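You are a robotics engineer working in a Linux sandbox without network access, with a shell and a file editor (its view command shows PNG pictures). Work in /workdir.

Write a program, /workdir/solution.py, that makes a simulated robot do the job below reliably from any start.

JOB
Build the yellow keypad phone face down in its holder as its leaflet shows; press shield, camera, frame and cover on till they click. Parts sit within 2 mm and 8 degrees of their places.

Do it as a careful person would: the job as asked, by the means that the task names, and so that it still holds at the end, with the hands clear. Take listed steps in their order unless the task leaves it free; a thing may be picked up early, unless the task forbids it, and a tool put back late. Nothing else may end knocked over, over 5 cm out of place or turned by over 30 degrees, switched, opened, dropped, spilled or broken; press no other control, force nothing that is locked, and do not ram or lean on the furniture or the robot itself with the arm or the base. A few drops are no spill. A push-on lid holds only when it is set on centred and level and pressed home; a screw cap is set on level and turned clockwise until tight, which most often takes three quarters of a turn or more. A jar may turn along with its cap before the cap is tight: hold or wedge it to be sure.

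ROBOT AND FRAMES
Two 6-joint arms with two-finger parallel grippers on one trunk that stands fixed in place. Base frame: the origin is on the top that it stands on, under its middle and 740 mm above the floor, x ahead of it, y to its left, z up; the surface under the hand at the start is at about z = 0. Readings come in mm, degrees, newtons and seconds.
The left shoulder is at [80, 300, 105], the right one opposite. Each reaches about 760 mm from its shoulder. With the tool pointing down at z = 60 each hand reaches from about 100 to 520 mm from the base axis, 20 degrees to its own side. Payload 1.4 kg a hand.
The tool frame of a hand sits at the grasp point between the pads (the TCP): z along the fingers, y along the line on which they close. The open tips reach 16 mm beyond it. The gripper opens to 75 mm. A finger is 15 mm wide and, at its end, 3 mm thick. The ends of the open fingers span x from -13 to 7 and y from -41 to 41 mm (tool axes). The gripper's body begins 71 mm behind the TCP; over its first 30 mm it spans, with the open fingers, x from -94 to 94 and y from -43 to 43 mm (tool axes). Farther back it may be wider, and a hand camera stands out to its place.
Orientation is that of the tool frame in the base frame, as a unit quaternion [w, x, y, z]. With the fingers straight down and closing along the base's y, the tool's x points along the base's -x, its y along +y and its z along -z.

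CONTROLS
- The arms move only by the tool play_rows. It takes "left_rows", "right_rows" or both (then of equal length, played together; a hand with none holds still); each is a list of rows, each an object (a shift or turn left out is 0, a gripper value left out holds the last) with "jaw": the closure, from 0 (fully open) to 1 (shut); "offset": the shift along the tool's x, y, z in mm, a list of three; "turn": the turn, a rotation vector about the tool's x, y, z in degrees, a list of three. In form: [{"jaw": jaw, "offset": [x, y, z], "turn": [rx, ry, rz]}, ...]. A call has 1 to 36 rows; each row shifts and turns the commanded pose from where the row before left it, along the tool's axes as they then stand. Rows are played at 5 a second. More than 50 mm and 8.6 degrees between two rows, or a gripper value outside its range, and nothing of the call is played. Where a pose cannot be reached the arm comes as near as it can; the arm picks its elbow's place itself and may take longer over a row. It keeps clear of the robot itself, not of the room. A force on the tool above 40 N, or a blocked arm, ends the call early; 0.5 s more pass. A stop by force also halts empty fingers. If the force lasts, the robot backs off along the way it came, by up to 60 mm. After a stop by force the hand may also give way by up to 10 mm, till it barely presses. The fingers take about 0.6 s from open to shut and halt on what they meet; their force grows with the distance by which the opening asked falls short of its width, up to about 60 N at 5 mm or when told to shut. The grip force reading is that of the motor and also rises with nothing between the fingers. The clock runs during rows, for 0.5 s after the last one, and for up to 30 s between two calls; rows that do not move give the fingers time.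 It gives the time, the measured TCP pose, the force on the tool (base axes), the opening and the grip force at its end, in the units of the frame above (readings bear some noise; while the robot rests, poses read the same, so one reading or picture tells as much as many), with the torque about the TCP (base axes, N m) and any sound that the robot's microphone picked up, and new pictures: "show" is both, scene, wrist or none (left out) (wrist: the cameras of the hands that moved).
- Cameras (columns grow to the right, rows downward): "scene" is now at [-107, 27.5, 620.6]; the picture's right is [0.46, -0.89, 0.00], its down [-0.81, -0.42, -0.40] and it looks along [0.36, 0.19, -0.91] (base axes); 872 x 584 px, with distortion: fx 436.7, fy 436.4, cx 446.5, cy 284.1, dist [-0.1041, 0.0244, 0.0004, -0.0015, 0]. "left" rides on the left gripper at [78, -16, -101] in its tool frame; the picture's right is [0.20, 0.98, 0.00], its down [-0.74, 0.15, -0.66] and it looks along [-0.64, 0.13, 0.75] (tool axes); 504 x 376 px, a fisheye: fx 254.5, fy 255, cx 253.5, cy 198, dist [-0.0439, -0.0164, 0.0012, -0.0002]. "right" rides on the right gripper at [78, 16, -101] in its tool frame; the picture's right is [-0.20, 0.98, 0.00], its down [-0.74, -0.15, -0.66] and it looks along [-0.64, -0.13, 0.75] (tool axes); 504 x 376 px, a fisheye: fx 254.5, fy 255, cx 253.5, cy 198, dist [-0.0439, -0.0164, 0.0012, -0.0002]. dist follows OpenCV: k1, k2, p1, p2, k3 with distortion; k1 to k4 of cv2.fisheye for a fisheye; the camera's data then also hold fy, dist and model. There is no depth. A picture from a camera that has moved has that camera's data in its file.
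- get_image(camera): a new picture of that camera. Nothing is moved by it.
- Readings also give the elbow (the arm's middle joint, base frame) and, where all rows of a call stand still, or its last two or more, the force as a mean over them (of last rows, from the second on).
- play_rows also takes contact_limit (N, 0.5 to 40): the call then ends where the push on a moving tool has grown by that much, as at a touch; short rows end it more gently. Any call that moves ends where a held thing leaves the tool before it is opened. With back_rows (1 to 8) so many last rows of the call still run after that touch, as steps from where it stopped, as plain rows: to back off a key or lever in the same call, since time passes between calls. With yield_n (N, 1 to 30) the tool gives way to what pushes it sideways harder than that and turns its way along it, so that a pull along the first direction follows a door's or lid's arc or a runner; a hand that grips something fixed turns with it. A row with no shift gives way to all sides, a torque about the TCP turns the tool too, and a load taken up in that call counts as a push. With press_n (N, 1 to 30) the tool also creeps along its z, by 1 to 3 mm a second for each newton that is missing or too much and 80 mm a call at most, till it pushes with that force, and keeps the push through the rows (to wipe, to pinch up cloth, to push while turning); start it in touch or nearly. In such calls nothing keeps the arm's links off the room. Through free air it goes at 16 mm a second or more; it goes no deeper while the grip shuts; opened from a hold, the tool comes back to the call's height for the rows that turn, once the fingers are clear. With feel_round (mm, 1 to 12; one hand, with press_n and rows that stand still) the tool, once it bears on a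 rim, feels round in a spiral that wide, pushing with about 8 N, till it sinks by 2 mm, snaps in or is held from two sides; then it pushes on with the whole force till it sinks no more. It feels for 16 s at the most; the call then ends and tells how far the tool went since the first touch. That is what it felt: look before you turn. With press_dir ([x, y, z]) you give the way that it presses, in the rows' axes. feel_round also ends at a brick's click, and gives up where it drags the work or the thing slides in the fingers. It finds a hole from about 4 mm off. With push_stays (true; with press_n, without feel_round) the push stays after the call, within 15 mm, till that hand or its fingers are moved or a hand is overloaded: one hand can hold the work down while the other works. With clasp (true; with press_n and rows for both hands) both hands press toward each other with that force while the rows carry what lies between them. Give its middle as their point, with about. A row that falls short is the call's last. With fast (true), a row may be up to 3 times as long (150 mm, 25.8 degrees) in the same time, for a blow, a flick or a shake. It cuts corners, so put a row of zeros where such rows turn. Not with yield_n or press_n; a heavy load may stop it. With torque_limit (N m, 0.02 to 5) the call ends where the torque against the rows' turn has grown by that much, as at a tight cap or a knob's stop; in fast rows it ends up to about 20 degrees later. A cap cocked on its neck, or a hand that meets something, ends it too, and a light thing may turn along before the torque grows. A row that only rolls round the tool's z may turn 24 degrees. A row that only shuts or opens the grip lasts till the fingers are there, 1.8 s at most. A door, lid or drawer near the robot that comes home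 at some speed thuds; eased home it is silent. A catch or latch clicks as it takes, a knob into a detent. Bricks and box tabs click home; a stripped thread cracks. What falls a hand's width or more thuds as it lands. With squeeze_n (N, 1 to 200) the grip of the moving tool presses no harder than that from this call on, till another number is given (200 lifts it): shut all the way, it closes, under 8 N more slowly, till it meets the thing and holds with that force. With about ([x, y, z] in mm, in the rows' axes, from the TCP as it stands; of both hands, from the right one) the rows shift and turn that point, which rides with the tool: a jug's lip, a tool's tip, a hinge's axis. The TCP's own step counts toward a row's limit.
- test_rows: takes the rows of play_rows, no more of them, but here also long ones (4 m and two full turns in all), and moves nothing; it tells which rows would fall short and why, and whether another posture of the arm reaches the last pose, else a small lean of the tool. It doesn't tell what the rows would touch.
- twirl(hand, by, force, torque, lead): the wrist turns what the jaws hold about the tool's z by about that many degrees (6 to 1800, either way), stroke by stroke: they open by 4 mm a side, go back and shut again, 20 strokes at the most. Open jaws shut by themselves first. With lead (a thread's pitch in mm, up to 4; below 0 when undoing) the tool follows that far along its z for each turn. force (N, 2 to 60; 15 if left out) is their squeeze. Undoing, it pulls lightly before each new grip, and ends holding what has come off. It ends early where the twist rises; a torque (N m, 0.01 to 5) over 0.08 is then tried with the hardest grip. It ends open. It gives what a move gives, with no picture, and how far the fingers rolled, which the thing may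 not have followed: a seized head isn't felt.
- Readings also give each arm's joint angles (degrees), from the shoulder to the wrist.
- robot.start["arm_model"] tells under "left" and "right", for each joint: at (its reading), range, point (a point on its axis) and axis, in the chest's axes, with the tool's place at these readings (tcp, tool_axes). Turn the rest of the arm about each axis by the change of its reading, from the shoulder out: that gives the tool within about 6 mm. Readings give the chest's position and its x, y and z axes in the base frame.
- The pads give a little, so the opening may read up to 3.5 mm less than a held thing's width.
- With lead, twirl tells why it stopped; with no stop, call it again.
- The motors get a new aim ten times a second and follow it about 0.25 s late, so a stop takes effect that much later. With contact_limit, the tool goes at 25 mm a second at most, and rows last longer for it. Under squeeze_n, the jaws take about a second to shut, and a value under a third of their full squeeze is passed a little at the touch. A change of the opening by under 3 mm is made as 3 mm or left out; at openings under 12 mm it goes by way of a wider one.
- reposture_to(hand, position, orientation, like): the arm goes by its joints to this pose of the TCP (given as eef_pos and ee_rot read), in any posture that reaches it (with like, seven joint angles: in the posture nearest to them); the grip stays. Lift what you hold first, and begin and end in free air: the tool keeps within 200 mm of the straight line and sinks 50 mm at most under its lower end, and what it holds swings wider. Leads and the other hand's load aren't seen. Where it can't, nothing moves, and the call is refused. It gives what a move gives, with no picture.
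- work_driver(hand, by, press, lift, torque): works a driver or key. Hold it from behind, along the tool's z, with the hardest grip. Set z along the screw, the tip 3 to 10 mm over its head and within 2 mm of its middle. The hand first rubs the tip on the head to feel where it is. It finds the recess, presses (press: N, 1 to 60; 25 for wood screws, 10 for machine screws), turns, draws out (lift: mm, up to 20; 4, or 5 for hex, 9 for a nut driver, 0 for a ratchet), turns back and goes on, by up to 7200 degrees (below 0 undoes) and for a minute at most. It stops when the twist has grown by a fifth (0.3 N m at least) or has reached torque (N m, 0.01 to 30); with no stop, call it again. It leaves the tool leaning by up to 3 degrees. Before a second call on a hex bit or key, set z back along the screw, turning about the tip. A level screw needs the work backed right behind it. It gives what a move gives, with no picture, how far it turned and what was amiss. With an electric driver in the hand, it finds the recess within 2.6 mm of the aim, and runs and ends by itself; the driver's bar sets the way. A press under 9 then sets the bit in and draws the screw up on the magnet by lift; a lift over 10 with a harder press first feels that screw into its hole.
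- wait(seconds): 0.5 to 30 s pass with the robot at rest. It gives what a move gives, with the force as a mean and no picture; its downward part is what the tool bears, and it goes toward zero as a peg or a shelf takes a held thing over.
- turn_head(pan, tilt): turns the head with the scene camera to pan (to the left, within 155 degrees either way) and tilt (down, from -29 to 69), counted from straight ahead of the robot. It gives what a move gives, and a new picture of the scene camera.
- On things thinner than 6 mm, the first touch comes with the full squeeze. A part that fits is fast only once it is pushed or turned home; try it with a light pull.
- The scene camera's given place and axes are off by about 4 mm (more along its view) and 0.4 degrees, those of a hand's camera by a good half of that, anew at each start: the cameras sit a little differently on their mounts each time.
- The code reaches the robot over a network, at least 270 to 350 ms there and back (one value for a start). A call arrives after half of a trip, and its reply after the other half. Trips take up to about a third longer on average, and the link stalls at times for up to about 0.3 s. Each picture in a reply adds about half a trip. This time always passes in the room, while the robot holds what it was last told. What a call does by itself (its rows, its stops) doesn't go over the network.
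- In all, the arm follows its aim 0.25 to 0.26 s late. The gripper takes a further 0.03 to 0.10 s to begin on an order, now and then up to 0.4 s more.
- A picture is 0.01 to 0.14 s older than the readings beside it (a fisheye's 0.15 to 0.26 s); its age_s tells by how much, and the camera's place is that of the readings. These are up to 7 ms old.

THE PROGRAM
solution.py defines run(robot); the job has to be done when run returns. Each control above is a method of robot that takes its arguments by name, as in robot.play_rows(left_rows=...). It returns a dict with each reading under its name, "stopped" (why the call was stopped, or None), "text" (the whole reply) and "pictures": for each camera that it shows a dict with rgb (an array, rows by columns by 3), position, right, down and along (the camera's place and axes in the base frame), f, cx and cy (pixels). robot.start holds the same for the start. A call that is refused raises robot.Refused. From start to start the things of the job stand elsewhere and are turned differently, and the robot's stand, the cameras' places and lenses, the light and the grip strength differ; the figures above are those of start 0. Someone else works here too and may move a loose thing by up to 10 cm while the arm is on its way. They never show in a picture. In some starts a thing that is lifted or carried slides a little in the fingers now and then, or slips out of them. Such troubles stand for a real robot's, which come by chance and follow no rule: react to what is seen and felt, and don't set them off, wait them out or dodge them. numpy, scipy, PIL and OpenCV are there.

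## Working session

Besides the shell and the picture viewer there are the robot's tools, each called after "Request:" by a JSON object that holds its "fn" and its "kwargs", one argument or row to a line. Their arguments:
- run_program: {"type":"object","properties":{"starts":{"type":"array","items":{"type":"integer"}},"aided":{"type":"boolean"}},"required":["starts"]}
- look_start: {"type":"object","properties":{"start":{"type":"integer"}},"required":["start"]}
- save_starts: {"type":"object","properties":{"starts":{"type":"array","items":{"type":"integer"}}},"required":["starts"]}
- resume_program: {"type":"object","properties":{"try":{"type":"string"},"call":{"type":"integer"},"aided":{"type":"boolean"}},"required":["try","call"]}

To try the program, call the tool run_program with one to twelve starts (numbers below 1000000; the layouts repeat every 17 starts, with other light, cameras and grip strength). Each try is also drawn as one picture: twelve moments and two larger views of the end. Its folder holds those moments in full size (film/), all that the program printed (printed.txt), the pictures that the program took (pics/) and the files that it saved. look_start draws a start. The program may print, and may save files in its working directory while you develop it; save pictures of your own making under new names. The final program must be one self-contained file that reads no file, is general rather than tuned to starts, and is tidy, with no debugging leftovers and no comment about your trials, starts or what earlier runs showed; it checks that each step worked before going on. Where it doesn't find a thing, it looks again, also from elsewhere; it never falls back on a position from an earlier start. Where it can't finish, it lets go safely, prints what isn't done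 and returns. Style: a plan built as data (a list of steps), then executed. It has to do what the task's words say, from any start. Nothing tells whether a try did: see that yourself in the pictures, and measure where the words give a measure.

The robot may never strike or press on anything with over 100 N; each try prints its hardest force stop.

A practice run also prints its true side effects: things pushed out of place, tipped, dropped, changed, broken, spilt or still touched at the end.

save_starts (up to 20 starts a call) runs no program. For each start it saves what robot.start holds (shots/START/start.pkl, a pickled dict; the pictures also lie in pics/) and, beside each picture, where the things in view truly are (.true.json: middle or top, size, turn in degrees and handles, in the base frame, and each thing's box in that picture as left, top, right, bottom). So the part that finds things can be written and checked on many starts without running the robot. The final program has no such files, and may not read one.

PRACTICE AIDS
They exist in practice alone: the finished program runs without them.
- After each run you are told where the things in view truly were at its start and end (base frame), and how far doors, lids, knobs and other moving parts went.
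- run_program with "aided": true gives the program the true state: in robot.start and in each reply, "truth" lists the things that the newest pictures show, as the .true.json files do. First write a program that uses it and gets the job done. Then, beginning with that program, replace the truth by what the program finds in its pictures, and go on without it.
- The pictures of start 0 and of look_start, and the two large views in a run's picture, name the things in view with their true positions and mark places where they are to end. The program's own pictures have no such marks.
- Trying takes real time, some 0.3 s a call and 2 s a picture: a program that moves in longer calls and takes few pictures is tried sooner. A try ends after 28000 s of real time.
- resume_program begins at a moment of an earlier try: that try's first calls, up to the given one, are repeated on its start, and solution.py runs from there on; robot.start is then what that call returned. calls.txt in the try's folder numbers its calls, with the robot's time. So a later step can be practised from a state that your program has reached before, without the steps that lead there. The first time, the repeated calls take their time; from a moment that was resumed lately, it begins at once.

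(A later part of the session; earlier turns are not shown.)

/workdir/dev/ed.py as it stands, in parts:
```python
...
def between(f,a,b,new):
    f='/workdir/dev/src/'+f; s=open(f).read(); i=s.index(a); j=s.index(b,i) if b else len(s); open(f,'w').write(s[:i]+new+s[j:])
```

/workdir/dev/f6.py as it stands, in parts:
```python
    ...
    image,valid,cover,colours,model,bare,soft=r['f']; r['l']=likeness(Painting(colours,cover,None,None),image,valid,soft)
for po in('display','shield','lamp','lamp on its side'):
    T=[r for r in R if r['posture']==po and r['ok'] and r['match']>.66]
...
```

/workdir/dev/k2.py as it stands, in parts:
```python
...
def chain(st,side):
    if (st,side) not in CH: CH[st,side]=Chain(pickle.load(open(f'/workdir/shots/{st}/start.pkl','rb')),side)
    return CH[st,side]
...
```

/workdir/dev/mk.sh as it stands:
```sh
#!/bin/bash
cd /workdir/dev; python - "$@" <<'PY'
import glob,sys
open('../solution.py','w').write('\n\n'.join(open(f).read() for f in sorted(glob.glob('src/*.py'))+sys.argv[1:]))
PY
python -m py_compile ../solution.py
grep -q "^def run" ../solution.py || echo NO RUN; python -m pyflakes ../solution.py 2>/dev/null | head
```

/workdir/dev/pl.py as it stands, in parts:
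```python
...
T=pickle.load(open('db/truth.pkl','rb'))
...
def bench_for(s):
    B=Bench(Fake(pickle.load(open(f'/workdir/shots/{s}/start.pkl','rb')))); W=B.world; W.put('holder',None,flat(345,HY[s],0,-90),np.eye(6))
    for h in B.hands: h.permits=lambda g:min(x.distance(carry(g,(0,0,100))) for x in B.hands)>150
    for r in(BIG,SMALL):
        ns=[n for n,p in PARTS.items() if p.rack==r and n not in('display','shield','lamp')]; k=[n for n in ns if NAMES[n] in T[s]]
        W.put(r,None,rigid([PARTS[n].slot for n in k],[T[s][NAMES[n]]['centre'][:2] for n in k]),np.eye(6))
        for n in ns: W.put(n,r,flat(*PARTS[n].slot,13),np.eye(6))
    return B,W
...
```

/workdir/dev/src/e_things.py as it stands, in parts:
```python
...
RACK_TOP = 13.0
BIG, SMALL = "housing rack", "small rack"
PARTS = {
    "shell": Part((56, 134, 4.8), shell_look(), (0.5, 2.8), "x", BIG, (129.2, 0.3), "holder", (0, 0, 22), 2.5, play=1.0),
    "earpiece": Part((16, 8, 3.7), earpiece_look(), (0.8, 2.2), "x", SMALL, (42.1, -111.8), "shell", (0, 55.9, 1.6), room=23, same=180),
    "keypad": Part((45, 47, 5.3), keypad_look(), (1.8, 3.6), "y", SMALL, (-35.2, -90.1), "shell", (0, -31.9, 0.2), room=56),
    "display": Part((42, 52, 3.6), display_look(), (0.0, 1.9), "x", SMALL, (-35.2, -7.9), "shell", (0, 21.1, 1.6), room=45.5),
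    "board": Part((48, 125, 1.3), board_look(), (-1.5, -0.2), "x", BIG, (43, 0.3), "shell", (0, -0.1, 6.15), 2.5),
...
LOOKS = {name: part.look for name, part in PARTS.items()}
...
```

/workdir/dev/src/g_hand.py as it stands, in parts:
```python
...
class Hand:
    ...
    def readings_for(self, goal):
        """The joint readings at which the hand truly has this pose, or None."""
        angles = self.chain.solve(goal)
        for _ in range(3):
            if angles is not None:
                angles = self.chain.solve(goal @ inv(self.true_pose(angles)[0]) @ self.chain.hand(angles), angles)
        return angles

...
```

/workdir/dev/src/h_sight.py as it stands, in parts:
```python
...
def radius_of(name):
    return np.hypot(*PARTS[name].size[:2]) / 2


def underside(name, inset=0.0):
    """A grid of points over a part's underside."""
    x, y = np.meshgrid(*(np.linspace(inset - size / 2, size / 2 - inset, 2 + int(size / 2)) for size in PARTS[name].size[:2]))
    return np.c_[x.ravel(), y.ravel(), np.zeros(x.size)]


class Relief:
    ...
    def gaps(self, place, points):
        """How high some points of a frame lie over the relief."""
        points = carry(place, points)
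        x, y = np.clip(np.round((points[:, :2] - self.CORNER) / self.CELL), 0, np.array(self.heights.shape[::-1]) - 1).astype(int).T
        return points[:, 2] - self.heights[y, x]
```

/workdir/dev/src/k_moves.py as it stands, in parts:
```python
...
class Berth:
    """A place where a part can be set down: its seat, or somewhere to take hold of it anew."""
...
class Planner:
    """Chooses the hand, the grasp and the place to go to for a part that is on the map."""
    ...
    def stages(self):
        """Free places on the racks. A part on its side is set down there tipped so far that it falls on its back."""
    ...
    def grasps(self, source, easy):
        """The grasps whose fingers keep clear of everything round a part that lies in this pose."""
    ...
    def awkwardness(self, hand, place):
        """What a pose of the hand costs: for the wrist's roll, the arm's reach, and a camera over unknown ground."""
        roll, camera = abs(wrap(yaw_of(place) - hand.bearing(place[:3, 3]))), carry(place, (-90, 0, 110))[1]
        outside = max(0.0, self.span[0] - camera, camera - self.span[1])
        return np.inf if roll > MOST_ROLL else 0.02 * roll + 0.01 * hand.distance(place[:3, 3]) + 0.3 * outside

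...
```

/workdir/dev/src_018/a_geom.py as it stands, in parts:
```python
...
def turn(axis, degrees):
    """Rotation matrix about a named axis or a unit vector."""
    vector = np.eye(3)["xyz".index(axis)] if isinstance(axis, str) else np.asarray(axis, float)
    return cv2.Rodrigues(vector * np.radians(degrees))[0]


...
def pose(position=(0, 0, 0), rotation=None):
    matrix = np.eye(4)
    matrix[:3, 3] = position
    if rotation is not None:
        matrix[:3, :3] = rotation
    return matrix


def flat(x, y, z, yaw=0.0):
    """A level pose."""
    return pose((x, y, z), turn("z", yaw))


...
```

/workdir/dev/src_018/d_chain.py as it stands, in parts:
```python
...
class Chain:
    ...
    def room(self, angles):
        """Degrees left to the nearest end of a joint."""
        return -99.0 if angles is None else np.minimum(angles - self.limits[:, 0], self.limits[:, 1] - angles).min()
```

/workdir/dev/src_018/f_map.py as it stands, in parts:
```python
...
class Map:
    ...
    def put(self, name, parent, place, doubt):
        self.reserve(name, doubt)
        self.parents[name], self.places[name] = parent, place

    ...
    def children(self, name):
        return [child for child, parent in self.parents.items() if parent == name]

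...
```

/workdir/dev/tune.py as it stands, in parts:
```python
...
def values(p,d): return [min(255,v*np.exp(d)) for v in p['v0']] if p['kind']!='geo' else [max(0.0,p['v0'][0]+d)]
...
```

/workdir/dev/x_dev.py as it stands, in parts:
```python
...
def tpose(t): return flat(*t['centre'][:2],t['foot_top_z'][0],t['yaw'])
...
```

```bash
cd /workdir/dev; cat src/l_parts.py src/m_job.py x_dev.py
```

```text
# ---------------------------------------------------------------- handling parts


def nearest_seat(world, name):
    part = PARTS[name]
    return flat(*part.seat, np.round(yaw_of(world.pose(name, part.host)) / part.same) * part.same)


def lie_of(world, name):
    """How a part lies in the frame of its seat."""
    return inv(nearest_seat(world, name)) @ world.pose(name, PARTS[name].host)


def pick(bench, move):
    """Takes a part by its sides and lifts it."""
    world, hand, name, grasp, part = bench.world, move.hand, move.name, move.grasp, PARTS[move.name]
    axis, planned = grasp.kind[0], world.places[name]
    width, window = part.size[axis], (part.tips[1] - part.tips[0]) / 2

    def goal():
        return world.pose(name) @ grasp.hold

    relief, sweep = Relief(world), finger_sweep(width - 6, grasp.opening + 6)
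    hover = 6.5 - min(0.0, *(relief.gaps(goal() @ pose((x, 0, 0)), sweep).min() for x in (-3, 3)))
    bench.travel(hand, goal(), hover + 19, opening=grasp.opening)
    if not bench.look(hand, name, slack=doubt_of(4, 4, 0.3, 0.3, 0.3, 5)):
        raise Gone(f"the {name} is not where it was")
    if np.linalg.norm((world.places[name] - planned)[:2, 3]) > 4:
        raise Trouble(f"the {name} has shifted")
    hand.drive(hand.stance(goal()) + hand.shoulder(hover), look=True)
    for _ in range(4):
        if not bench.look(hand, name):
            raise Gone(f"the {name} is not where it was")
        if hand.trim(goal(), (grasp.opening - width) / 8, 2.0):
            break
    on_floor = grasp.clearance < 2.5 and world.parents[name] != part.host
    if on_floor:
        hand.sink(hand.place[2, 3] - goal()[2, 3] + grasp.clearance + 1, look=True)
        bench.look(hand, name)
        bench.feel(hand, name, raised(grasp.hold, -grasp.clearance), 2.5)
    if not on_floor or grasp.clearance > window + 0.1 or abs(hand.place[2, 3] - goal()[2, 3] + grasp.clearance) > 1:
        for attempt in range(10):
            slack = window + 0.06 * max(attempt - 3, 0)
            if hand.trim(goal(), 0.8, 1.0, (-slack, slack)):
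                break
            if not bench.look(hand, name) or tilt_of(inv(goal()) @ hand.place) > 6:
                raise Missed(f"the fingers do not get round the {name}")
    say('  pick err', err(hand, goal()))
    hand.grip(0, part.squeeze)
    if not width - 3.5 < hand.width < width + 1.5:
        raise Missed(f"the fingers did not close on the {name}")
    order = [0, 1, 2, 3, 4, 5] if axis else [1, 0, 2, 4, 3, 5]
    world.hand_to(name, hand.side)
    world.loosen(name, doubt_of(*np.array([0.3, 3, 0.2, 3, 0.7, 5])[order]))
    world.measure(hand.side, name, inv(grasp.hold), np.array([99, 0.1, 99, 0.3, 99, 0.3])[order])
    hand.holding = name
    hand.drive(hand.over(hand.angles, 25), [hand.angles + hand.shoulder(8)], look=True)
    if hand.width < width - 3.5:
        raise Missed(f"the {name} did not come up with the fingers")
    bench.look(hand, name)
    say('  in hand', step_of(inv(grasp.hold) @ world.pose(hand.side, name)), hand.width)


def insert(bench, move):
    """Lines the held part up over its seat by sight, sets it down there and lets go."""
    world, hand, name, part, seat = bench.world, move.hand, move.name, PARTS[move.name], move.berth.place

    def goal(rise=0.0):
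        return raised(world.pose(part.host) @ seat @ world.pose(hand.side, name), rise)

    for rise in (22, 34):
        bench.travel(hand, goal(), rise)
        if bench.look(hand, part.host, name, slack=SHIFTED):
            break
    else:
        raise Trouble(f"the {name} and the {part.host} are not both to be seen")
    say('  in hand', step_of(inv(move.grasp.hold) @ world.pose(hand.side, name)), hand.width)
    hand.drive(hand.stance(goal(part.depth)) + hand.shoulder(12), look=True)
    bench.look(hand, part.host, name)
    hand.drive(hand.stance(goal(part.depth)) + hand.shoulder(6), look=True)
    for jitter in ((0, 0), (0, 0), (0.5, 0), (-0.5, 0), None):
        for attempt in range(8):
            bench.look(hand, part.host)
            within = part.play * (0.45 + 0.04 * attempt)
            if hand.trim(pose((*(jitter or (0, 0)), 0)) @ goal(part.depth), within, np.degrees(2 * within / max(part.size[:2]))):
                break
        say('  lined', step_of(inv(seat) @ world.pose(name, part.host)), attempt)
        hand.sink(hand.place[2, 3] - goal()[2, 3], look=True)
        bench.look(hand, part.host, name)
        lie = inv(seat) @ world.pose(name, part.host)
        ray = lie[:3, 3] - (inv(seat) @ world.pose(hand.camera, part.host))[:3, 3]
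        offset = lie[:2, 3] + ray[:2] / ray[2] * (np.clip(lie[2, 3], 0, part.depth + part.proud) - lie[2, 3])
        low = lie[2, 3] < part.depth + part.proud or hand.place[2, 3] < (world.pose(part.host) @ seat)[2, 3] + 1.0
        say('  down ', step_of(lie), offset, low, hand.reply[hand.side + '_contact_force'], true(name))
        if jitter is None or low and np.abs(offset).max() < part.play + 0.15:
            break
        hand.drive(hand.stance(goal(part.depth)) + hand.shoulder(6), [hand.angles + hand.shoulder(11)], look=True)
    release(bench, move, min(max(12.2, part.size[move.grasp.kind[0]] + 4.5), part.room))


def lay_down(bench, move):
    """Sets the held part down on a rack."""
    world, hand, name, berth = bench.world, move.hand, move.name, move.berth

    def goal():
        return world.pose(berth.host) @ berth.place @ world.pose(hand.side, name)

    bench.travel(hand, goal(), 22)
    bench.look(hand, berth.host, name)
    hand.drive(hand.stance(goal()) + hand.shoulder(8), look=True)
    for _ in range(3):
        bench.look(hand, berth.host)
        if hand.trim(goal(), 0.7, 3):
            break
    hand.sink(hand.place[2, 3] - goal()[2, 3])
    release(bench, move, max(14, PARTS[name].size[move.grasp.kind[0]] + 8))
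    world.put(name, berth.host, berth.place, doubt_of(1.5, 1.5, 0.15, 0.3, 0.3, 4))


def release(bench, move, opening):
    """Takes the strain off the hand, lets go of the held part and draws the fingers up clear of it."""
    hand = move.hand
    hand.play([hand.ease()] * 2)
    hand.grip(opening)
    bench.world.hand_to(move.name, move.berth.host)
    hand.holding = None
    hand.rise(16, pace=0.2)


def inspect(bench, names, clicked):
    """Looks at parts in the phone from three sides, and returns those that do not lie flat in their seats."""
    world = bench.world
    for name in names:
        part = PARTS[name]
        tilt = np.degrees(1.2 / np.array(part.size[1::-1]))
        seat = raised(nearest_seat(world, name), part.proud * (name not in clicked))
        world.put(name, part.host, seat, doubt_of(1, 1, 1, *tilt, 2 * tilt.min()))
    world.loosen("shell", doubt_of(0.4, 0.4, 0, 0, 0, 0.3))
    middle = np.mean([world.pose(name)[:3, 3] for name in names], axis=0)
    hand, views = bench.hover(middle, CLEAR - middle[2]), Counter()
    for _ in bench.circle(hand):
        views.update(name for name, found in bench.sight(hand, names, SHIFTED).items() if found.taken)
    bad = []
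    for name in names:
        part, lie = PARTS[name], lie_of(world, name)
        rise = lie[2, 3] - part.proud * (name not in clicked)
        say('RESULT', name, step_of(lie), views[name], true(name))
        if views[name] < 2 or rise > 0.55 * part.depth or np.abs(lie[:2, 3]).max() > part.play + 0.6:
            bad.append(name)
    return bad


def press(bench, name, spot, clicked):
    """Presses on a spot of a part with the shut fingers, harder and harder, until `clicked()` holds."""
    hand, stand = bench.fingertip(name, spot)
    bench.touch(hand, name, stand)
    for force in (8, 14, 20, 26, 32):
        if not clicked():
            hand.play([hand.leaning(np.array([0, 0, -force]))] * 4, pace=0.3)
            say('  press', force, err(hand, bench.world.pose(name) @ stand), hand.reply[hand.side + '_contact_force'], sounds(hand.reply))
    hand.play([hand.ease()] * 2, pace=0.3)
    hand.rise(16, pace=0.3)
# ---------------------------------------------------------------- the job

PLAN = [
    ("survey",), ("take_stock",), ("gauge_fingers",),
    ("fit", "shell"),
    ("fit", "earpiece"), ("fit", "keypad"), ("fit", "display"), ("check", "shell", "earpiece", "keypad", "display"),
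    ("fit", "board"),
    ("fit", "camera"), ("press", "camera"), ("fit", "shield"), ("press", "shield"),
    ("fit", "motor"), ("fit", "lamp"),
    ("fit", "sim"), ("fit", "speaker"), ("check", "motor", "lamp", "sim", "speaker"),
    ("fit", "frame"), ("press", "frame"),
    ("fit", "battery"),
    ("fit", "cover"), ("press", "cover"), ("check", "shell"),
]


class Job:
    """The steps of the plan. Each returns once it has worked, and raises Stuck if it cannot be done."""

    def __init__(self, robot):
        self.bench = Bench(robot)
        self.world, self.finder = self.bench.world, Finder(self.bench)
        self.move = None            # the move that is under way
        self.clicked, self.clicks_before = set(), {}

    def survey(self):
        """Learns how the hands' cameras sit, and finds holder and racks with the head's camera."""
        bench, world = self.bench, self.world
        for hand in bench.hands:
            observe_fingers(world, hand)
            bench.park(hand)
            for opening in (45, 18):
                hand.grip(opening, look=True)
                observe_fingers(world, hand)
        for pan, tilt in ((0, 62), (25, 60), (-25, 60), (0, 48)):
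            picture = Picture(bench.robot.turn_head(pan=pan, tilt=tilt)["pictures"]["scene"], "scene")
            world.put("scene", None, picture.read, doubt_of(4, 4, 5, 0.4, 0.4, 0.4))
            if all([name in world.places or self.spot_fixture(picture, name) for name in FIXTURES]):
                return
        raise Stuck("the holder and both racks are not to be seen")

    def spot_fixture(self, picture, name):
        world, doubt = self.world, doubt_of(10, 10, 0.2, 0.05, 0.05, 3)
        stock = [part for part in PARTS if PARTS[part].rack == name]
        world.put(name, None, flat(340, 0, 0, -90), doubt)
        for part in stock:
            world.put(part, name, flat(*PARTS[part].slot, RACK_TOP), doubt_of(0.4, 0.4, 0.1, 0.2, 0.2, 0.7))
        for _, thing in search(picture, Shape(assemble(world, name)), world.pose(name, "scene"), 460, range(-40, 41, 4), 3.0):
            place = world.pose("scene") @ thing
            world.put(name, None, flat(*place[:2, 3], 0, yaw_of(place)), doubt)
            found = observe(world, picture, name, None)
            if found.taken and found.likeness > SURE:
                return True
        for thing in stock + [name]:
            world.forget(thing)
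        return False

    def take_stock(self):
        """Looks over the racks, and takes the parts that are not in their slots off the map."""
        bench, world = self.bench, self.world
        for rack, spots in ((BIG, [(85, 0, 0), (-85, 0, 0)]), (SMALL, [(0, -65, 0), (0, 65, 0)])):
            likeness = dict.fromkeys(world.children(rack), 0.0)
            for spot in spots:
                view = bench.view(bench.hover(carry(world.pose(rack), spot), HIGH))
                for name in likeness:
                    likeness[name] = max(likeness[name], observe(world, view, name, None).likeness)
            say('stock', {name: round(value, 2) for name, value in likeness.items()})
            for name in likeness:
                if likeness[name] < 0.35:
                    world.forget(name)

    def gauge_fingers(self):
        """Each hand touches some flat tops within its reach, to learn where its fingers end."""
        bench = self.bench
        for hand in sorted(bench.hands, key=lambda hand: hand is not bench.active):
            for name, spot in (("battery", (0, 0, 5.3)), ("holder", (0, 0, 22)), ("board", (0, 10, 1.3))):
                try:
                    stand = bench.fingertip(name, spot, [hand])[1] if name in self.world.places else None
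                    if stand is not None and tilt_of(stand) < 12:
                        bench.touch(hand, name, stand)
                        bench.feel(hand, name, stand, 1.6)
                        hand.rise(16)
                except Trouble:
                    self.recover()

    def fit(self, name):
        """Puts a part in its seat from wherever it lies, and goes on until it is seen to sit well."""
        misses = Counter()
        for _ in range(14):
            try:
                posture = self.finder.find(name)
                if self.at_seat(posture) and not inspect(self.bench, [name], self.clicked):
                    return
                self.shift(posture, misses)
            except Trouble as trouble:
                say('TROUBLE', trouble)
                self.recover(trouble)
        raise Stuck(f"the {name} does not go into its seat")

    def at_seat(self, posture):
        part = PARTS[posture]
        if part.host not in self.world.places:
            return False
        lie = step_of(lie_of(self.world, posture))
        return self.world.parents[posture] == part.host or np.abs(lie[:3]).max() < 3 and np.abs(lie[3:]).max() < 10

    def shift(self, posture, misses, to_seat=True):
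        """Picks a part up and takes it to its seat, or else to a rack."""
        bench = self.bench
        self.move = move = Planner(bench, posture, misses).plan(to_seat)
        if move is None:
            self.finder.lose(posture)
            raise Trouble(f"no hand can take the {posture}")
        say(move.hand.side, posture, 'kind', move.grasp.kind, 'hold', step_of(move.grasp.hold), 'open', move.grasp.opening, 'clear', move.grasp.clearance, 'to', move.berth.host, step_of(move.berth.place), 'cost', move.cost)
        self.clicks_before[posture] = self.clicks()
        try:
            pick(bench, move)
        except Missed:
            misses[move.grasp.kind] += 1
            raise
        (insert if move.berth.seat else lay_down)(bench, move)
        if not PARTS[posture].host:
            self.finder.lose(posture)

    def check(self, *names):
        """Looks over parts again before they are covered, and puts right those that have been disturbed."""
        for name in inspect(self.bench, names, self.clicked):
            self.fit(name)

    def clicks(self):
        return sum(hand.clicks for hand in self.bench.hands)

    def press(self, name):
        """Presses a part till it clicks. One that does not is taken out and put in again."""
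        def clicked():
            return self.clicks() > self.clicks_before[name]

        for _ in range(3):
            try:
                for spot in PARTS[name].spots * 2:
                    if not clicked():
                        press(self.bench, name, spot, clicked)
                say('PRESSED', name, clicked())
                if not clicked():
                    self.shift(name, Counter())
            except Trouble as trouble:
                say('TROUBLE', trouble)
                self.recover(trouble)
            if clicked():
                self.clicked.add(name)
                return
            self.fit(name)
        raise Stuck(f"the {name} does not click")

    def recover(self, trouble=None):
        """Gets the hand empty and clear of the work, and the map right about what it held."""
        hand, move = self.bench.active, self.move
        if isinstance(trouble, Gone):
            self.finder.lose(move.name)
        if hand is None:
            return
        hand.play([hand.ease()] * 3, pace=0.3)
        if hand.holding and hand.width > PARTS[move.name].size[move.grasp.kind[0]] - 3.5:
            self.put_aside()
        elif hand.holding:
            self.finder.lose(hand.holding)
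            hand.holding = None
        elif hand.width > 1.5 and hand.reply[hand.side + "_grasp_force"] > 5:
            hand.grip(max(12.2, hand.width + 4.5))
        if hand.place[2, 3] < CLEAR - 5:
            hand.drive(hand.over(hand.angles, CLEAR - hand.place[2, 3]), [hand.angles + hand.shoulder(8)], pace=0.5)

    def put_aside(self):
        """Lays the held part down on a rack, from where it can be taken anew."""
        bench, move = self.bench, self.move
        hand, planner = move.hand, Planner(bench, move.name, Counter())
        holds = [self.world.pose(hand.side, move.name), move.grasp.hold]
        for hold, berth in itertools.product(holds, planner.stages()):
            end = planner.place_of(berth) @ hold
            if planner.awkwardness(hand, end) < np.inf and bench.reaches(hand, end):
                self.world.places[move.name] = inv(hold)
                lay_down(bench, Move(move.name, hand, move.grasp, berth, 0.0))
                return self.finder.lose(move.name)
        raise Stuck(f"there is nowhere to put the {move.name}")

    def withdraw(self):
        if self.bench.active:
            self.bench.park(self.bench.active)


def run(robot):
    job = Job(robot)
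    for index, (step, *arguments) in enumerate(PLAN):
        say('=====', step, *arguments)
        try:
            getattr(job, step)(*arguments)
        except (Stuck, Trouble, robot.Refused) as trouble:
            print(f"Stopped: {trouble}. Not done:", ", ".join(" ".join(step) for step in PLAN[index:]))
            break
    job.withdraw()
# ---- development harness
import pickle, time, traceback, copy
np.set_printoptions(linewidth=220,suppress=True,precision=2)
NAMES={'shell':'front shell','keypad':'rubber keypad','display':'display module','earpiece':'blue earpiece','board':'circuit board','lamp':'torch lamp','motor':'vibration motor','speaker':'ringer speaker','sim':'sim card','battery':'green battery','shield':'shield can','camera':'square camera','frame':'inner frame','cover':'battery cover'}
LOG=[]; TRUTH={}; LINES=[]
def slim(o):
    d={k:v for k,v in o.items() if k!='pictures'}
    d['pictures']={c:dict(p,rgb=cv2.imencode('.png',np.asarray(p['rgb']))[1].tobytes()) for c,p in (o.get('pictures') or {}).items()}
    return d
def say(*a):
    LINES.append('[%d] '%(len(LOG)-1)+' '.join(('%.2f'%x if isinstance(x,float) else str(x)) for x in a))
class Spy:
    def __init__(s,robot):
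        s._r=robot; s.start=robot.start; s.Refused=robot.Refused; LOG.append(('start',{},slim(robot.start))); s._t(robot.start)
    def _t(s,o):
        for t in o.get('truth') or []: TRUTH[t['name']]=t
    def __getattr__(s,n):
        def f(**k):
            o=getattr(s._r,n)(**k); LOG.append((n,k,slim(o))); s._t(o); return o
        return f
OBS=[]
_observe=observe
def observe(world,picture,name,hidden,without=None,*a,**k):
    g=world.pose(name,picture.camera); snap=(dict(world.parents),dict(world.places)); n0=len(LINES)
    f=_observe(world,picture,name,hidden,without,*a,**k)
    if not world.arms: return f
    OBS.append(dict(i=len(LOG)-1,camera=picture.camera,name=name,without=without,guess=g,fit=(f.place,f.information,f.match,f.seen),snap=snap,root=world.pose(root_of(world,name),picture.camera),hidden=np.packbits(hidden)))
    if f.seen>0: say('   see',name,'m',f.match,'l',f.likeness,'v',f.seen,'s',float(getattr(f,'surprise',0)),step_of(inv(g)@f.place))
    return f
def finish():
    say('END cpu',time.process_time())
    open('lines.txt','w').write('\n'.join(LINES)+'\n'); pickle.dump((LOG,OBS),open('log.pkl','wb'))
def tpose(t): return flat(*t['centre'][:2],t['foot_top_z'][0],t['yaw'])
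def sounds(o): return [l for l in o['text'].split('\n') if not l.startswith(('left','right','time','chest','head'))]
def err(h,goal): return np.r_[h.place[:3,3]-goal[:3,3],rotvec(h.place[:3,:3]@goal[:3,:3].T)]
def true(name):
    t=TRUTH.get(NAMES.get(name.split()[0]),{}); return [t.get(k) for k in('centre','foot_top_z','yaw','tilt')]
_run=run
def experiment(robot): _run(robot)
def run(real):
    robot=Spy(real)
    try: experiment(robot)
    except Exception: print(traceback.format_exc()[-500:]); say(traceback.format_exc())
    finish()
```

```bash
cd /workdir/dev; cat rp.py; cat ls_truth.py; cat > d1.py <<'E'
from pl import *
B,W=bench_for(8)
for n in ('shell','frame'): W.put(n,PARTS[n].host,flat(*PARTS[n].seat),np.eye(6))
print(W.pose('cover'),W.pose(BIG), [ (n,W.pose(n)[:2,3].round()) for n in W.children(BIG)])
P=Planner(B,'cover',Counter())
src=W.pose('cover')
for g in P.grasps(src,False):
    if abs(g.hold[1,3])>8: continue
    for h in B.hands:
        a=h.readings_for(src@g.hold); b=h.readings_for(W.pose('frame')@flat(*PARTS['cover'].seat)@g.hold)
        r=h.chain.room(a),h.chain.room(b)
        if max(r)>0: print(h.side,g.kind,np.degrees(np.arcsin(g.hold[2,0])).round(),g.hold[:3,3].round(1),np.round(r,1),P.awkwardness(h,src@g.hold), g.fit_for_seat)
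E
python d1.py | head -80
```

```text
# replay of the run-008 survey pictures into a map
import os; os.environ['OMP_NUM_THREADS']=os.environ['OPENBLAS_NUM_THREADS']='1'
from w import *
cv2.setNumThreads(1)
def say(*a): pass
import w; w.say=say
def build(s):
    L,st,T=pickle.load(open(f'/workdir/runs/008_start{s}/log.pkl','rb')); B=Bench(Fake(unslim_reply(st))); W=B.world
    for h in B.hands: observe_fingers(W,h)
    sc=[Picture(unslim(l['o']['pictures']['scene']),'scene') for l in L if l['tag']=='scene']; p=sc[0]
    W.put('scene',None,p.read,doubt_of(4,4,5,.4,.4,.4))
    for name in('holder','housing rack','small rack'): W.put(name,None,flat(340,0,0,-90),doubt_of(10,10,.2,.05,.05,4))
    for n,part in PARTS.items():
        if n not in('display','shield','lamp'): W.put(n,part.rack,flat(*part.slot,RACK_TOP),doubt_of(.4,.4,.1,.2,.2,.7))
    for name in('holder','housing rack','small rack'):
        r=search(p,Shape(assemble(W,name)),W.pose(name,'scene'),420,np.arange(-24,25,4) if name!='holder' else [-4,0,4],3.0,count=2)
        t=W.pose('scene')@r[0][1]; W.put(name,None,flat(*t[:2,3],0,yaw_of(t)),doubt_of(10,10,.2,.05,.05,3)); observe(W,p,name,p.hidden,least=0.35)
    out=[]
    for l in L:
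        if 'pictures' not in l['o'] or not l['o']['pictures']: continue
        if l['tag']=='scene':
            p=Picture(unslim(l['o']['pictures']['scene']),'scene'); W.put('scene',None,p.read,doubt_of(4,4,5,.4,.4,.4)); hid=p.hidden; p.fingers=0*hid
        else:
            h=B.hands[l['side']=='right']; h.note(unslim_reply(l['o'])); p=h.picture(); hid=grow(p.fingers,2).astype(np.uint8)
        if l['tag'] not in('scene','survey','display module','shield can','torch lamp'): continue
        for r in('holder','housing rack','small rack'): observe(W,p,r,hid)
        tr={t['name']:t for t in l['o'].get('truth') or []}
        import copy
        out.append(dict(tag=l['tag'],pic=l['o']['pictures'][l['side']],camera=p.camera,fingers=np.packbits(p.fingers),hidden=np.packbits(p.hidden),cam=W.pose(p.camera),snap=(dict(W.parents),dict(W.places)),truth=tr,hand=None if l['tag']=='scene' else h.place))
    pickle.dump(out,open(f'db/survey{s}.pkl','wb'))
if __name__=='__main__':
    for s in S8: t=time.time(); build(s); print(s,time.time()-t,flush=True)
from w import *
T={}
for s in range(17):
    T[s]={}
    for f in glob.glob(f'/workdir/shots/{s}/**/*.true.json',recursive=True):
        d=json.load(open(f)); d=d if isinstance(d,list) else d.get('things',d)
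        for t in d: T[s].setdefault(t['name'],t)
for s in S8:
    for e in pickle.load(open(f'db/survey{s}.pkl','rb')):
        for n,t in e['truth'].items(): T[s].setdefault(n,t)
pickle.dump(T,open('db/truth.pkl','wb'))
for s in T:
    print(s,' | '.join('%s %s z%s y%d t%d'%(n,np.round(t['centre'][:2]).astype(int),np.array(t['foot_top_z']).astype(int),t['yaw'],t['tilt']) for n in('display','shield','lamp','shell','keypad') for t in [T[s].get(NAMES[n])] if t))
print(sorted({n for s in T for n in T[s]}))
print(T[0]['shield can'])
[[  0.2    0.98   0.   207.99]
 [ -0.98   0.2    0.   235.21]
 [  0.     0.     1.    13.  ]
 [  0.     0.     0.     1.  ]] [[  0.2    0.98   0.   233.28]
 [ -0.98   0.2    0.   108.3 ]
 [  0.     0.     1.     0.  ]
 [  0.     0.     0.     1.  ]] [('board', array([242.,  66.])), ('cover', array([208., 235.]))]
left (0, 90) -25.0 [-0.  -1.3  4.4] [ 18.7 -99. ] 2.3120138290386905 True
left (0, 90) -20.0 [-0.  -0.4  4.1] [ 21.6 -99. ] 2.3152709751106677 True
right (0, 90) -20.0 [-0.  -0.4  4.1] [-99.    1.3] 6.813238187628746 True
left (0, 90) -15.0 [0.  0.9 3.7] [ 24.4 -99. ] 2.3207040660016167 True
right (0, 90) -15.0 [0.  0.9 3.7] [-99.    7.1] 6.816763288533502 True
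left (0, 90) -10.0 [0.  0.9 3.3] [ 27.2 -99. ] 2.3207747491077475 True
right (0, 90) -10.0 [0.  0.9 3.3] [-99.   12.9] 6.816808893635072 True
left (0, 90) -5.0 [0.  0.9 2.9] [ 29.8 -99. ] 2.3208173838195347 True
right (0, 90) -5.0 [0.  0.9 2.9] [-99.   18.6] 6.816836398689715 True
left (0, 90) 0.0 [0.  0.9 2.5] [ 32.3 -99. ] 2.320831632963398 True
right (0, 90) 0.0 [0.  0.9 2.5] [-99.   24.2] 6.816845590764723 True
left (0, 90) 5.0 [0.  0.9 3.1] [ 34.3 -99. ] 2.3208173838195347 True
right (0, 90) 5.0 [0.  0.9 3.1] [-99.   29.5] 6.816836398689715 True
left (0, 90) 10.0 [0.  0.9 3.6] [ 32.7 -99. ] 2.3207747491077475 True
right (0, 90) 10.0 [0.  0.9 3.6] [-99.   34.8] 6.816808893635072 True
left (0, 90) 15.0 [0.  0.9 4.2] [ 30. -99.] 2.3207040660016167 True
right (0, 90) 15.0 [0.  0.9 4.2] [-99.  40.] 6.816763288533502 True
left (0, 90) 20.0 [0.  2.1 4.7] [27.4  9.8] 2.3260433136823573 True
right (0, 90) 20.0 [0.  2.1 4.7] [-99.   45.2] 6.820190754083376 True
left (0, 90) 25.0 [0.  2.9 5.2] [24.9 18. ] 2.3292097717283413 True
right (0, 90) 25.0 [0.  2.9 5.2] [-99.   50.5] 6.822207438134872 True
left (0, 90) 30.0 [0.  3.3 5.7] [22.5 24.6] 2.33095917667777 True
right (0, 90) 30.0 [0.  3.3 5.7] [-99.   52.1] 6.823316774626984 True
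left (0, 90) 35.0 [0.  3.5 6.2] [20.3 30.5] 2.3318005347782877 True
right (0, 90) 35.0 [0.  3.5 6.2] [-99.   47.3] 6.823849106601873 True
left (0, 90) 40.0 [0.  3.5 6.6] [18.2 36.1] 2.3319970226762523 False
right (0, 90) 40.0 [0.  3.5 6.6] [18.9 42.6] 6.823973315636037 False
left (0, 90) 45.0 [0.  3.5 7. ] [16.4 41.6] 2.331701525313705 False
right (0, 90) 45.0 [0.  3.5 7. ] [25.5 37.9] 6.823786502449831 False
left (0, 90) 50.0 [0.  3.3 7.4] [14.9 43.6] 2.3310118400563287 False
right (0, 90) 50.0 [0.  3.3 7.4] [31.2 33.3] 6.823350117547477 False
left (0, 270) -25.0 [0.  1.3 4.4] [15.3  4.6] inf True
right (0, 270) -25.0 [0.  1.3 4.4] [ 11.4 -19.6] 7.894957503791291 True
left (0, 270) -20.0 [0.  0.4 4.1] [9.4 3.8] inf True
right (0, 270) -20.0 [0.  0.4 4.1] [ 10.3 -20.7] 7.889843332129682 True
left (0, 270) -15.0 [-0.  -0.9  3.7] [2.7 2.9] inf True
left (0, 270) -10.0 [-0.  -0.9  3.3] [-4.   1.6] inf True
left (0, 270) -5.0 [-0.  -0.9  2.9] [-10.2   0.2] inf True
```

```bash
cd /workdir/dev; cat ed.py; cat > d1.py <<'E'
from pl import *
B,W=bench_for(14)
t=T[14]['torch lamp']; print(t)
W.put('lamp on its side',None,tpose(t),np.eye(6))
P=Planner(B,'lamp on its side',Counter())
src=W.pose('lamp on its side'); print(PARTS['lamp on its side'].size,PARTS['lamp on its side'].tips)
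print(len(P.stages()), len(list(P.grasps(src,False))))
for g in P.grasps(src,False):
    for h in B.hands:
        r=h.chain.room(h.readings_for(src@g.hold))
        if r>0: print(h.side,g.kind,np.degrees(np.arcsin(g.hold[2,0])).round(),g.hold[:3,3].round(1),np.round(r,1),P.awkwardness(h,src@g.hold), g.fit_for_seat)
print({n:W.pose(n)[:3,3].round() for n in W.places if n in LOOKS})
E
python d1.py | head -40
```

```text
def sub(f,*pairs):
    f='/workdir/dev/src/'+f if not f.startswith('x_') else '/workdir/dev/'+f; s=open(f).read()
    for a,b in zip(pairs[::2],pairs[1::2]):
        assert s.count(a)==1,(f,s.count(a),a[:80]); s=s.replace(a,b)
    open(f,'w').write(s)
def between(f,a,b,new):
    f='/workdir/dev/src/'+f; s=open(f).read(); i=s.index(a); j=s.index(b,i) if b else len(s); open(f,'w').write(s[:i]+new+s[j:])
{'name': 'torch lamp', 'centre': [439.0, -347.0, 4.0], 'size': [8.0, 8.0, 4.0], 'yaw': 151.0, 'tilt': 90, 'foot_top_z': [0.0, 8.0]}
(8, 3.5, 8) (2.5, 4.5)
0 361
right (0, 90) -25.0 [-0.  -1.3  5.9] 23.3 6.066683904413499 True
right (0, 90) -25.0 [-0.  -1.3  5.4] 23.3 6.066683904413499 True
right (0, 90) -25.0 [0.  0.7 5.4] 23.7 6.053644057266305 True
right (0, 90) -25.0 [-0.  -3.3  6.7] 22.9 6.079791701614237 True
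right (0, 90) -25.0 [-0.  -3.3  6.7] 22.9 6.079791701614237 True
right (0, 90) -25.0 [-0.  -3.3  5.9] 22.9 6.079791701614237 True
right (0, 90) -25.0 [0.  2.7 5.4] 24.0 6.040672823188698 False
right (0, 90) -25.0 [-0.  -5.3  7.5] 22.6 6.092966788833662 False
right (0, 90) -25.0 [-0.  -5.3  7.5] 22.6 6.092966788833662 False
right (0, 90) -25.0 [-0.  -5.3  6.7] 22.6 6.092966788833662 False
right (0, 90) -20.0 [-0.  -0.4  5.4] 21.3 6.0614354348903845 True
right (0, 90) -20.0 [-0.  -0.4  5.4] 21.3 6.0614354348903845 True
right (0, 90) -20.0 [-0.  -0.4  5.1] 21.3 6.0614354348903845 True
right (0, 90) -20.0 [0.  1.6 5.1] 21.7 6.048423081126243 True
right (0, 90) -20.0 [-0.  -2.4  6.6] 21.0 6.074516004799193 False
right (0, 90) -20.0 [-0.  -2.4  6. ] 21.0 6.074516004799193 True
right (0, 90) -20.0 [-0.  -2.4  6. ] 21.0 6.074516004799193 True
right (0, 90) -20.0 [0.  3.6 5.1] 22.0 6.035479607690109 False
right (0, 90) -20.0 [-0.  -4.4  7.2] 20.6 6.087664129606813 False
right (0, 90) -20.0 [-0.  -4.4  6.6] 20.6 6.087664129606813 False
right (0, 90) -20.0 [-0.  -4.4  6.6] 20.6 6.087664129606813 False
right (0, 90) -15.0 [0.  0.9 5.6] 19.4 6.052844507975105 True
right (0, 90) -15.0 [0.  0.9 5.1] 19.4 6.052844507975105 True
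right (0, 90) -15.0 [0.  0.9 5.1] 19.4 6.052844507975105 True
right (0, 90) -15.0 [0.  2.9 5.1] 19.7 6.039877514413863 True
right (0, 90) -15.0 [0.  2.9 4.7] 19.7 6.039877514413863 True
right (0, 90) -15.0 [-0.  -1.1  6.1] 19.1 6.0658801554676725 False
right (0, 90) -15.0 [-0.  -1.1  5.6] 19.1 6.0658801554676725 True
right (0, 90) -15.0 [-0.  -1.1  5.6] 19.1 6.0658801554676725 True
right (0, 90) -15.0 [0.  4.9 4.7] 20.0 6.026979840844185 False
right (0, 90) -15.0 [-0.  -3.1  6.5] 18.7 6.078983793695766 False
right (0, 90) -15.0 [-0.  -3.1  6.1] 18.7 6.078983793695766 False
right (0, 90) -15.0 [-0.  -3.1  6.1] 18.7 6.078983793695766 False
right (0, 90) -10.0 [0.  0.9 5.8] 17.2 6.052734039020548 False
right (0, 90) -10.0 [0.  0.9 5.5] 17.2 6.052734039020548 True
right (0, 90) -10.0 [0.  0.9 5.5] 17.2 6.052734039020548 True
right (0, 90) -10.0 [0.  2.9 5.5] 17.5 6.03976763165241 TrueTraceback (most recent call last):
  File "/workdir/dev/d1.py", line 11, in <module>
    if r>0: print(h.side,g.kind,np.degrees(np.arcsin(g.hold[2,0])).round(),g.hold[:3,3].round(1),np.round(r,1),P.awkwardness(h,src@g.hold), g.fit_for_seat)
            ~~~~~^^^^^^^^^^^^^^^^^^^^^^^^^^^^^^^^^^^^^^^^^^^^^^^^^^^^^^^^^^^^^^^^^^^^^^^^^^^^^^^^^^^^^^^^^^^^^^^^^^^^^^^^^^^^^^^^^^^^^^^^^^^^^^^^^^^^^^^^^^
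BrokenPipeError: [Errno 32] Broken pipe
```

```bash
cd /workdir/dev; python - <<'E'
from ed import *
between('k_moves.py','    def stages(self):','    def place_of','''    def stages(self):
        """Free places on the racks. A part on its side is set down there tipped so far that it falls on its back."""
        part, small = self.part, radius_of(self.name) < 35
        spots = [(part.rack, (*part.slot, RACK_TOP))] if part.rack else []
        spots += [(other.rack, (*other.slot, 6 if small and other.rack == BIG else RACK_TOP)) for other in PARTS.values()
                  if other is not part and (other.size[0] > 30 and part.tips[0] >= 0 if small else other.rack == BIG)]
        tipped = np.eye(4) if part.host else pose((0, 0, 0.5 + 0.35 * part.size[1]), turn("x", -45))
        return [Berth(rack, flat(*spot, yaw) @ tipped) for rack, spot in spots for yaw in range(0, 360, 45 if small else 180)
                if self.relief.gaps(self.world.pose(rack) @ flat(*spot, yaw), underside(self.name, -3)).min() > -1.5]

''')
E
./mk.sh x_dev.py; python pl.py
```

```text
0: lamp:rx p5 o12 z1.8 c27 ->s[-35. -90.] | lamp:lx p0 o12 z1.2 c9 | sim:ly p20 o12 z0.9 c31
1: earpiece:rx p-20 o12 z3.1 c26 ->s[  42. -112.] | earpiece:lx p20 o12 z3.7 c32 | display:lx p15 o6 z3.3 c39
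2: display:ry p40 o12 z5.1 c51 ->s[-35. -90.] | display:lx p0 o12 z0.9 c7 | sim:ly p20 o12 z0.9 c31
3: frame:lx p20 o12 z3.8 c30 | cover:lx p20 o12 z4.7 c30
4: display:ly p30 o12 z4.2 c39 ->h[129.   0.] | display:lx p0 o12 z0.9 c11
5: lamp:rx p-20 o12 z2.8 c38
6: display:rx p-15 o12 z2.1 c24 | shield:rx p-5 o12 z1.3 c27 | frame:lx p20 o12 z3.8 c31 | cover:lx p20 o12 z4.7 c30
7: shield:ly p15 o12 z2.6 c26
8: display:rx p0 o12 z0.9 c7 ->h[129.   0.] | display:lx p20 o12 z3.1 c31 | cover:lx p0 o12 z2.5 c6 ->h[-43.   0.] | cover:rx p5 o12 z3.1 c15
9: earpiece:rx p-15 o12 z2.7 c23 ->s[  42. -112.] | earpiece:lx p15 o12 z3.2 c27
10: display:rx p45 o12 z5.5 c56 ->s[-35. -90.] | display:lx p0 o12 z0.9 c9 | sim:ly p20 o12 z0.9 c31
11: 
12: cover:lx p20 o12 z4.7 c29
13: shield:lx p20 o12 z3.1 c38
14: lamp on its side:rx p-15 o12 z5.6 c38 ->s[-35. -90.] | lamp:rx p0 o12 z1.2 c8 | frame:lx p20 o12 z3.8 c29 | cover:lx p20 o12 z4.7 c28
15: display:lx p20 o12 z3.1 c32 | cover:lx p20 o12 z4.7 c29
16: display:ry p0 o12 z0.9 c8 ->s[-35. -90.] | display:rx p0 o12 z0.9 c9
```

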